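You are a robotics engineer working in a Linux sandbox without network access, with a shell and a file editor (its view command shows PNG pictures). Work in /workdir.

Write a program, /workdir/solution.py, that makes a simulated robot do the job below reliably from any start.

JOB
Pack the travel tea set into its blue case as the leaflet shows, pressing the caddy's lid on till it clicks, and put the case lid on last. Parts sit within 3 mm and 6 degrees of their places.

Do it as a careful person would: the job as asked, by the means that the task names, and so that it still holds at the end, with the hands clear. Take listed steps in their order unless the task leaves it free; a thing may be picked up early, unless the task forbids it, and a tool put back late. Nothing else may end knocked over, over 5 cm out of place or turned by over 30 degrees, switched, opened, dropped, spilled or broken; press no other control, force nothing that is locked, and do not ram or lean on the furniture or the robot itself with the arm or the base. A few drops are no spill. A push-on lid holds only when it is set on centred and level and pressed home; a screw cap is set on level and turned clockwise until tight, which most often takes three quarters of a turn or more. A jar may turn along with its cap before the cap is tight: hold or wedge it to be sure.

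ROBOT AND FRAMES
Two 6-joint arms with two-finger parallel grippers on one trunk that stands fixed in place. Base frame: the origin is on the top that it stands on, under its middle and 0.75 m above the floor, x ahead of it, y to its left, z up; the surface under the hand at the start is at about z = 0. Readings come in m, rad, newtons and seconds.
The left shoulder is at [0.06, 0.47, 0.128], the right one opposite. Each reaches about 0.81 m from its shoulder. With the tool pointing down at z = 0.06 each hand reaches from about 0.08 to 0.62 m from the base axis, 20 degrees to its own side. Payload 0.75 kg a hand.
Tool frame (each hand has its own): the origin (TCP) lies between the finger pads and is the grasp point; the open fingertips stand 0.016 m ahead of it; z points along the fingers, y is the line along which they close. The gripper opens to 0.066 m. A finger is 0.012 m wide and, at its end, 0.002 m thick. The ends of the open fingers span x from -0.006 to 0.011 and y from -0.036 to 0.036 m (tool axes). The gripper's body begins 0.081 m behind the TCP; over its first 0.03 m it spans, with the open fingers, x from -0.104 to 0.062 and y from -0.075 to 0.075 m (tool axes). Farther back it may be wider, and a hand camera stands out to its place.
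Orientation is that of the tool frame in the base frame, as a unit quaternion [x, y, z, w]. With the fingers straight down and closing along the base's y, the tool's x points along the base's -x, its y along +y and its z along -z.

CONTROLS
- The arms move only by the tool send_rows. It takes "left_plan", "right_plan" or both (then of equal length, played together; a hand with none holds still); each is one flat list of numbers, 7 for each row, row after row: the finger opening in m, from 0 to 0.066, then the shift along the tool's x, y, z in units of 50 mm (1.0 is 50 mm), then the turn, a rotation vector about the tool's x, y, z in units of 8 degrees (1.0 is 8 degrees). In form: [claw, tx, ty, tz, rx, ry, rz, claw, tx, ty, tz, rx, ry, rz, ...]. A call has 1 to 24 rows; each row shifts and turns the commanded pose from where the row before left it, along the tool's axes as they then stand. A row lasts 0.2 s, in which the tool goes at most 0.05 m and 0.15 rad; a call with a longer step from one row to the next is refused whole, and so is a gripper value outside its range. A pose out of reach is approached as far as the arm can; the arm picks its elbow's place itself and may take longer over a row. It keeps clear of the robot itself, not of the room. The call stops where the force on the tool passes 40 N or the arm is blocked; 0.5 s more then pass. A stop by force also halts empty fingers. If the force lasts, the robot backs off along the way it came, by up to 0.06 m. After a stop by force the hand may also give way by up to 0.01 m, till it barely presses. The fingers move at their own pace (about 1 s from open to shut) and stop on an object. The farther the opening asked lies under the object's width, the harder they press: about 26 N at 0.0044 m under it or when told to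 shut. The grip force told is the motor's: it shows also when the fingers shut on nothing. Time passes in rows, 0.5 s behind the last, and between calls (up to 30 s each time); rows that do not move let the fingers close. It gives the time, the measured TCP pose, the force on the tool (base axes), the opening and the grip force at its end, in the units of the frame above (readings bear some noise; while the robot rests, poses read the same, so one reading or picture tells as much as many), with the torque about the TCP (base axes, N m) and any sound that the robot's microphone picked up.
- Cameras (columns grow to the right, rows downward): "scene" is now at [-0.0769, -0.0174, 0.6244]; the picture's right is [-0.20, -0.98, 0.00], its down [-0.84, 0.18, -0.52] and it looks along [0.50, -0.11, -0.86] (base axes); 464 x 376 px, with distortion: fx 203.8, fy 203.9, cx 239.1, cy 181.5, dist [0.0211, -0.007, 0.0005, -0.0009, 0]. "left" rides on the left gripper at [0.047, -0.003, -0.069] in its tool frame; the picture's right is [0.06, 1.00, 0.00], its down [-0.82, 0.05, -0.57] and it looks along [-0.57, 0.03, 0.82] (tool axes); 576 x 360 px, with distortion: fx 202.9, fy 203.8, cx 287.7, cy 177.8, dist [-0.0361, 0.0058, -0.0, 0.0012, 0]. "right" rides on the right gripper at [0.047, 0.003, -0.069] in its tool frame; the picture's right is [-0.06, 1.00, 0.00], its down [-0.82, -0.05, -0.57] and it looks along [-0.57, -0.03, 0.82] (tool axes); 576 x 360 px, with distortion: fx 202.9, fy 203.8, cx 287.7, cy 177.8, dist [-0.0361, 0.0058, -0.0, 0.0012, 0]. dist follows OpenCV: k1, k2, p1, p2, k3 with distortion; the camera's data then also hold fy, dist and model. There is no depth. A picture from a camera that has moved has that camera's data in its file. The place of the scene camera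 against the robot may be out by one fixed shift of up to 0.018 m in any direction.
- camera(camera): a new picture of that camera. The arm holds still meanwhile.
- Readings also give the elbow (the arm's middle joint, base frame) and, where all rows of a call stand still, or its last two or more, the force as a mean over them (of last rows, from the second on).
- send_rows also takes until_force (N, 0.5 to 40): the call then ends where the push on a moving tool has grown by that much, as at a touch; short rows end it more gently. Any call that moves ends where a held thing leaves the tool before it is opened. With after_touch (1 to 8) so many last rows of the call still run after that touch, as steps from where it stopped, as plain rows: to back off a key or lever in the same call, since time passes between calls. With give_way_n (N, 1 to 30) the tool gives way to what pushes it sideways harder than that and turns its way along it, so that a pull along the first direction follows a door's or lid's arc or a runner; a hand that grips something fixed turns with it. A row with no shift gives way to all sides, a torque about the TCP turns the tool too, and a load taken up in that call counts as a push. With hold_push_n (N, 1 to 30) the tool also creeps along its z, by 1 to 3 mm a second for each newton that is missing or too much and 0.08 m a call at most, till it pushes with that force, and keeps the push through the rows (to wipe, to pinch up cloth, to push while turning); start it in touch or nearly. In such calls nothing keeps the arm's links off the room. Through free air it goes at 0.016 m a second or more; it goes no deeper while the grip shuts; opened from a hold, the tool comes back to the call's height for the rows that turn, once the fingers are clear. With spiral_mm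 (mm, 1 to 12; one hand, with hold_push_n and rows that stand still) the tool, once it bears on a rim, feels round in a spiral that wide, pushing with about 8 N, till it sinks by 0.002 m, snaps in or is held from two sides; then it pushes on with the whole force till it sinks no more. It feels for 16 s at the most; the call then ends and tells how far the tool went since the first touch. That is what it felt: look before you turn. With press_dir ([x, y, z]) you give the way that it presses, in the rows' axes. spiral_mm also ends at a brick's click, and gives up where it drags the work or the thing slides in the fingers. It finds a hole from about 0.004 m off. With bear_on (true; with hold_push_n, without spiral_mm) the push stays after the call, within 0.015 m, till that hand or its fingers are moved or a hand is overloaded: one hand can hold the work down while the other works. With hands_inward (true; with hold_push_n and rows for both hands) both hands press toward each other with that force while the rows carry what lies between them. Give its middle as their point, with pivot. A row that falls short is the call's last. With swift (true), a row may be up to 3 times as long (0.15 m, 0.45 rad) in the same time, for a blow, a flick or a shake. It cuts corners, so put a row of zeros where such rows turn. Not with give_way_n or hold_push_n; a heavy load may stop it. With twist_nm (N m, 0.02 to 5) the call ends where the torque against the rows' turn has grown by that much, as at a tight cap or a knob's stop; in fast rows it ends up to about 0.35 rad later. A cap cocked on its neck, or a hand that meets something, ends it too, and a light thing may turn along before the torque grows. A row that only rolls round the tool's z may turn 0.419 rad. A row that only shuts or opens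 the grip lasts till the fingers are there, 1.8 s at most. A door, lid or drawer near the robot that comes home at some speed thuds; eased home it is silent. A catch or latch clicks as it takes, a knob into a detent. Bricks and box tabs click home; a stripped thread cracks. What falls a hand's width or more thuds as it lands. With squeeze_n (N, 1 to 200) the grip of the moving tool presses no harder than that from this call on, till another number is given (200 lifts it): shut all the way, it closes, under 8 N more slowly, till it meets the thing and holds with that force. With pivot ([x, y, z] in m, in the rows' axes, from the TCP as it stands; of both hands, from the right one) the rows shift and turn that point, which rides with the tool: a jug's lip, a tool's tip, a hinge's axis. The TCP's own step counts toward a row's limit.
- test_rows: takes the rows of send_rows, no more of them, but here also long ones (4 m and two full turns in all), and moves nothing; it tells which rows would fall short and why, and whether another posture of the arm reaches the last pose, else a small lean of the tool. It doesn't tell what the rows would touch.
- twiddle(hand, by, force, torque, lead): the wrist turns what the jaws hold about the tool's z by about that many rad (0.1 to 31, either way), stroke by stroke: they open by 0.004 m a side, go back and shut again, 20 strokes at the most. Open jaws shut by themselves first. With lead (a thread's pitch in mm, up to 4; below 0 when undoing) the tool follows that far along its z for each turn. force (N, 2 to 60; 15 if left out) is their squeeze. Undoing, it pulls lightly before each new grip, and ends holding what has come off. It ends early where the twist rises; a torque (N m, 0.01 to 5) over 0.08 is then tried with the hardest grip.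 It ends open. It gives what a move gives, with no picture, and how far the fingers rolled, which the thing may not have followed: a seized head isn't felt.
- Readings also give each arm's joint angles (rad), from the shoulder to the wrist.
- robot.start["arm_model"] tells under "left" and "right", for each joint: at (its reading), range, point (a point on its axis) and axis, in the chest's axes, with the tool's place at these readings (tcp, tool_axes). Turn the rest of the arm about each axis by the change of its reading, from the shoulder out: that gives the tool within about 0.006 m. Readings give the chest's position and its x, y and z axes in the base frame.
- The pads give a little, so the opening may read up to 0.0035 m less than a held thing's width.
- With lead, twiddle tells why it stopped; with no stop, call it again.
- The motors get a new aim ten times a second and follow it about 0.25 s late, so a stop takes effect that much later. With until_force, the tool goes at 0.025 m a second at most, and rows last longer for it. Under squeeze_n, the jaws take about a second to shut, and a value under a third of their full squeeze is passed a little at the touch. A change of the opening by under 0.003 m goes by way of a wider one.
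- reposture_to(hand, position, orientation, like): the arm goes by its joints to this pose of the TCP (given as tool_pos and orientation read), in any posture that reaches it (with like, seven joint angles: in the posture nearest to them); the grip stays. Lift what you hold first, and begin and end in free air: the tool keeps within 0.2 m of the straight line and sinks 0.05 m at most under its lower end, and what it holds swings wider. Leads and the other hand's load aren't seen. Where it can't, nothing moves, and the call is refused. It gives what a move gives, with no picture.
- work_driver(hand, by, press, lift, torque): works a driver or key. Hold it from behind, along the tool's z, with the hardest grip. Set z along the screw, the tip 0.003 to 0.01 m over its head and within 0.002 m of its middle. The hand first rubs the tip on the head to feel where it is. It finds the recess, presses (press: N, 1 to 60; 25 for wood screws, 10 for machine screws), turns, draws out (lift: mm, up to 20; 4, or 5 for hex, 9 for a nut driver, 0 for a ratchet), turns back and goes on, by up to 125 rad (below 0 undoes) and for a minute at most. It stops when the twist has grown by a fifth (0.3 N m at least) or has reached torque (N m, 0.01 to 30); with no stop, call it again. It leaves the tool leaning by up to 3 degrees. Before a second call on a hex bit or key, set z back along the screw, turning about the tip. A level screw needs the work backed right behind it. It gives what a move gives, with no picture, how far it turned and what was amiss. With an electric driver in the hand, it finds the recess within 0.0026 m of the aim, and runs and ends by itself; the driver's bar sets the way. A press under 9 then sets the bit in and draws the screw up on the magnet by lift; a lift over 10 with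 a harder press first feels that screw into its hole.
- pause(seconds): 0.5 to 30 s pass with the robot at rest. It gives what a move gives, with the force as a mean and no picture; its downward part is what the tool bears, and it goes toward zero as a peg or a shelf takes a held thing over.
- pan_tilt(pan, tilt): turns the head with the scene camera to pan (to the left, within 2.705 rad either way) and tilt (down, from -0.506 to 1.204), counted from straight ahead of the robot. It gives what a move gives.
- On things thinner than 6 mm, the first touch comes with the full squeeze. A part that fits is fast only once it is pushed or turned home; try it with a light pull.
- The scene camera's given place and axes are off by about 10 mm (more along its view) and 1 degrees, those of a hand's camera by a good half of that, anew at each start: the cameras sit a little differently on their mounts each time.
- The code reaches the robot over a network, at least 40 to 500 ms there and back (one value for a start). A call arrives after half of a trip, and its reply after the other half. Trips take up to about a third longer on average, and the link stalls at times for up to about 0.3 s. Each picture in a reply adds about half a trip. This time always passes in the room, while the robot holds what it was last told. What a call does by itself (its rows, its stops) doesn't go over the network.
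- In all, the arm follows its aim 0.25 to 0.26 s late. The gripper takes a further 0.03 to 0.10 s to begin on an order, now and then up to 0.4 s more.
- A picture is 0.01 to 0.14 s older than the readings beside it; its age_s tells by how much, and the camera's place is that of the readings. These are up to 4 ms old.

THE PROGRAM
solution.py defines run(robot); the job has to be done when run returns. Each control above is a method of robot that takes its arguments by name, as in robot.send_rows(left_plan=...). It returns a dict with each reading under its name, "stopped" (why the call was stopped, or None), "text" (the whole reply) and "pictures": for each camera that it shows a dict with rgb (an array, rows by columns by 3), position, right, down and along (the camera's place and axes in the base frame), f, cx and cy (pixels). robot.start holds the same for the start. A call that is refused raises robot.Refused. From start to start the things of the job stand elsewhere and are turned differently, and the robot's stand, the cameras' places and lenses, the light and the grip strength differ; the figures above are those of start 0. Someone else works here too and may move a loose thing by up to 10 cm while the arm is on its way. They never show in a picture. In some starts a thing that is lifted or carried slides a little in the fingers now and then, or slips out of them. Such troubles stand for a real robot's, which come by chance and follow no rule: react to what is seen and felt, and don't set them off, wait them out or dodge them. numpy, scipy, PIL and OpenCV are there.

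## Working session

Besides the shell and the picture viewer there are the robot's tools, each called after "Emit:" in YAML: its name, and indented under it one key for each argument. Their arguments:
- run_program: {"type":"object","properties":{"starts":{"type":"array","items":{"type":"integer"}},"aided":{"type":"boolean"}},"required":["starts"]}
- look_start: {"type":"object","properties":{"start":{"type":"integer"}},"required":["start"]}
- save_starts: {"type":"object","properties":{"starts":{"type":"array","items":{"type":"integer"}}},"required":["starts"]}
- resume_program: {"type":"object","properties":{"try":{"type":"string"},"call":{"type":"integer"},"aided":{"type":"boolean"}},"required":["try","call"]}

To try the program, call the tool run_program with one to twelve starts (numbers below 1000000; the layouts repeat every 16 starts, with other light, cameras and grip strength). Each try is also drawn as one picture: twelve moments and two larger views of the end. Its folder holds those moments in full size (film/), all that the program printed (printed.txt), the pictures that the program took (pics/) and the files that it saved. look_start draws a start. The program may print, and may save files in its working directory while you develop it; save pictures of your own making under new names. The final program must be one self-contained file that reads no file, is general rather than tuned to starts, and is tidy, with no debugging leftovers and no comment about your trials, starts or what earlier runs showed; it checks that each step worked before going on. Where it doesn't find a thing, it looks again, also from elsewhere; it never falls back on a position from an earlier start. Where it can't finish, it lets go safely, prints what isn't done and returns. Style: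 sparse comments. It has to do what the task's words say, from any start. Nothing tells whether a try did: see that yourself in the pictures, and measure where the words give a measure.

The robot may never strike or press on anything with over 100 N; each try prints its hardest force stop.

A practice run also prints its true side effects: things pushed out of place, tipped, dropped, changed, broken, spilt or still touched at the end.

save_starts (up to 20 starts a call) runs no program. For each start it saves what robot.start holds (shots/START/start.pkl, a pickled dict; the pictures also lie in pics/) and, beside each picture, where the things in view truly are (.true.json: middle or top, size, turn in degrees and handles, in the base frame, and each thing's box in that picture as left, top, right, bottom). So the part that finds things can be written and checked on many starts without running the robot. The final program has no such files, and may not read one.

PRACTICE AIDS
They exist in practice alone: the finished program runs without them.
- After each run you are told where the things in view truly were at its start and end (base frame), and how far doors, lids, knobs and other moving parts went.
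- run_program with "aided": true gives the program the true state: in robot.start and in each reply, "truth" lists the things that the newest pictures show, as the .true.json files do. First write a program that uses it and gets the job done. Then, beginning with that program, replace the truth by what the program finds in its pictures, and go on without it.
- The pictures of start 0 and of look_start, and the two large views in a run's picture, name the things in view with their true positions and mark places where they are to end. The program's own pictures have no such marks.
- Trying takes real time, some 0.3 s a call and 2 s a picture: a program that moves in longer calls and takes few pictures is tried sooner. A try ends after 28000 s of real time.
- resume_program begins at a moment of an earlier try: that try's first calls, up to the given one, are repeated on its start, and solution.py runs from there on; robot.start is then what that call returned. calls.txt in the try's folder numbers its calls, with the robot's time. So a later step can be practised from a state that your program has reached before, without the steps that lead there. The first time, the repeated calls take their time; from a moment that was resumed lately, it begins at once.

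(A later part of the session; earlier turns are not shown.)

View /workdir/v/leaf.png

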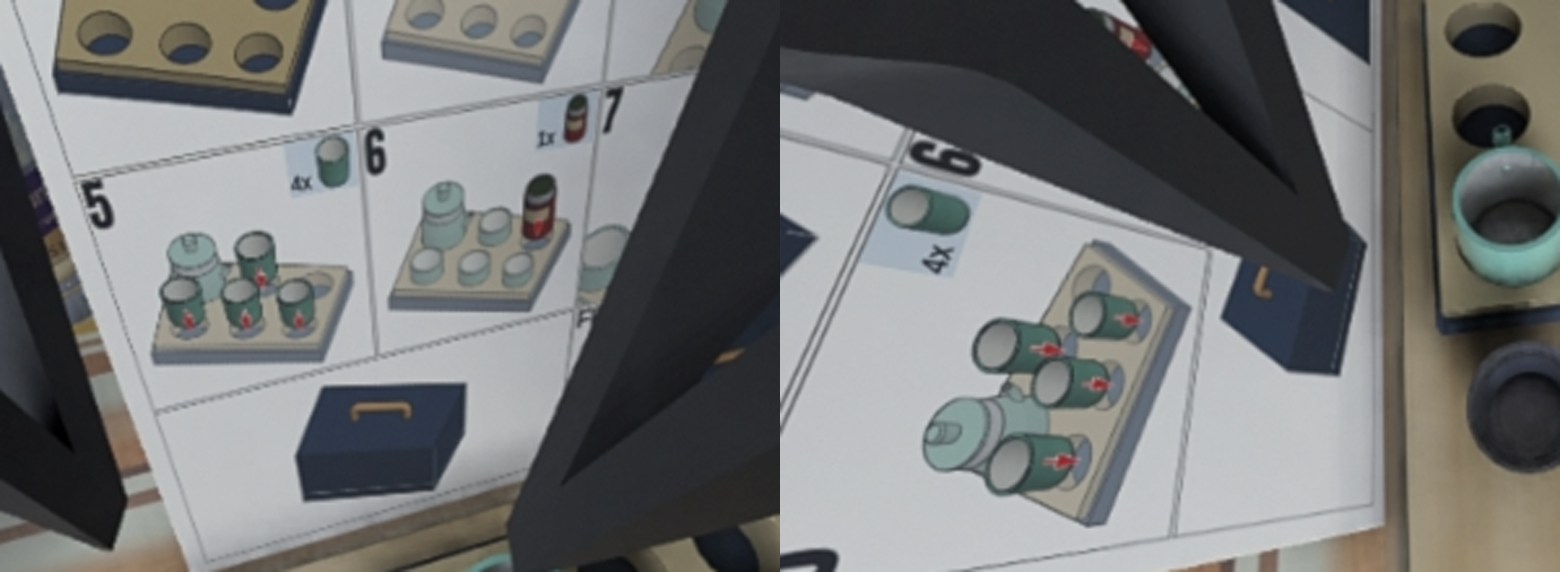

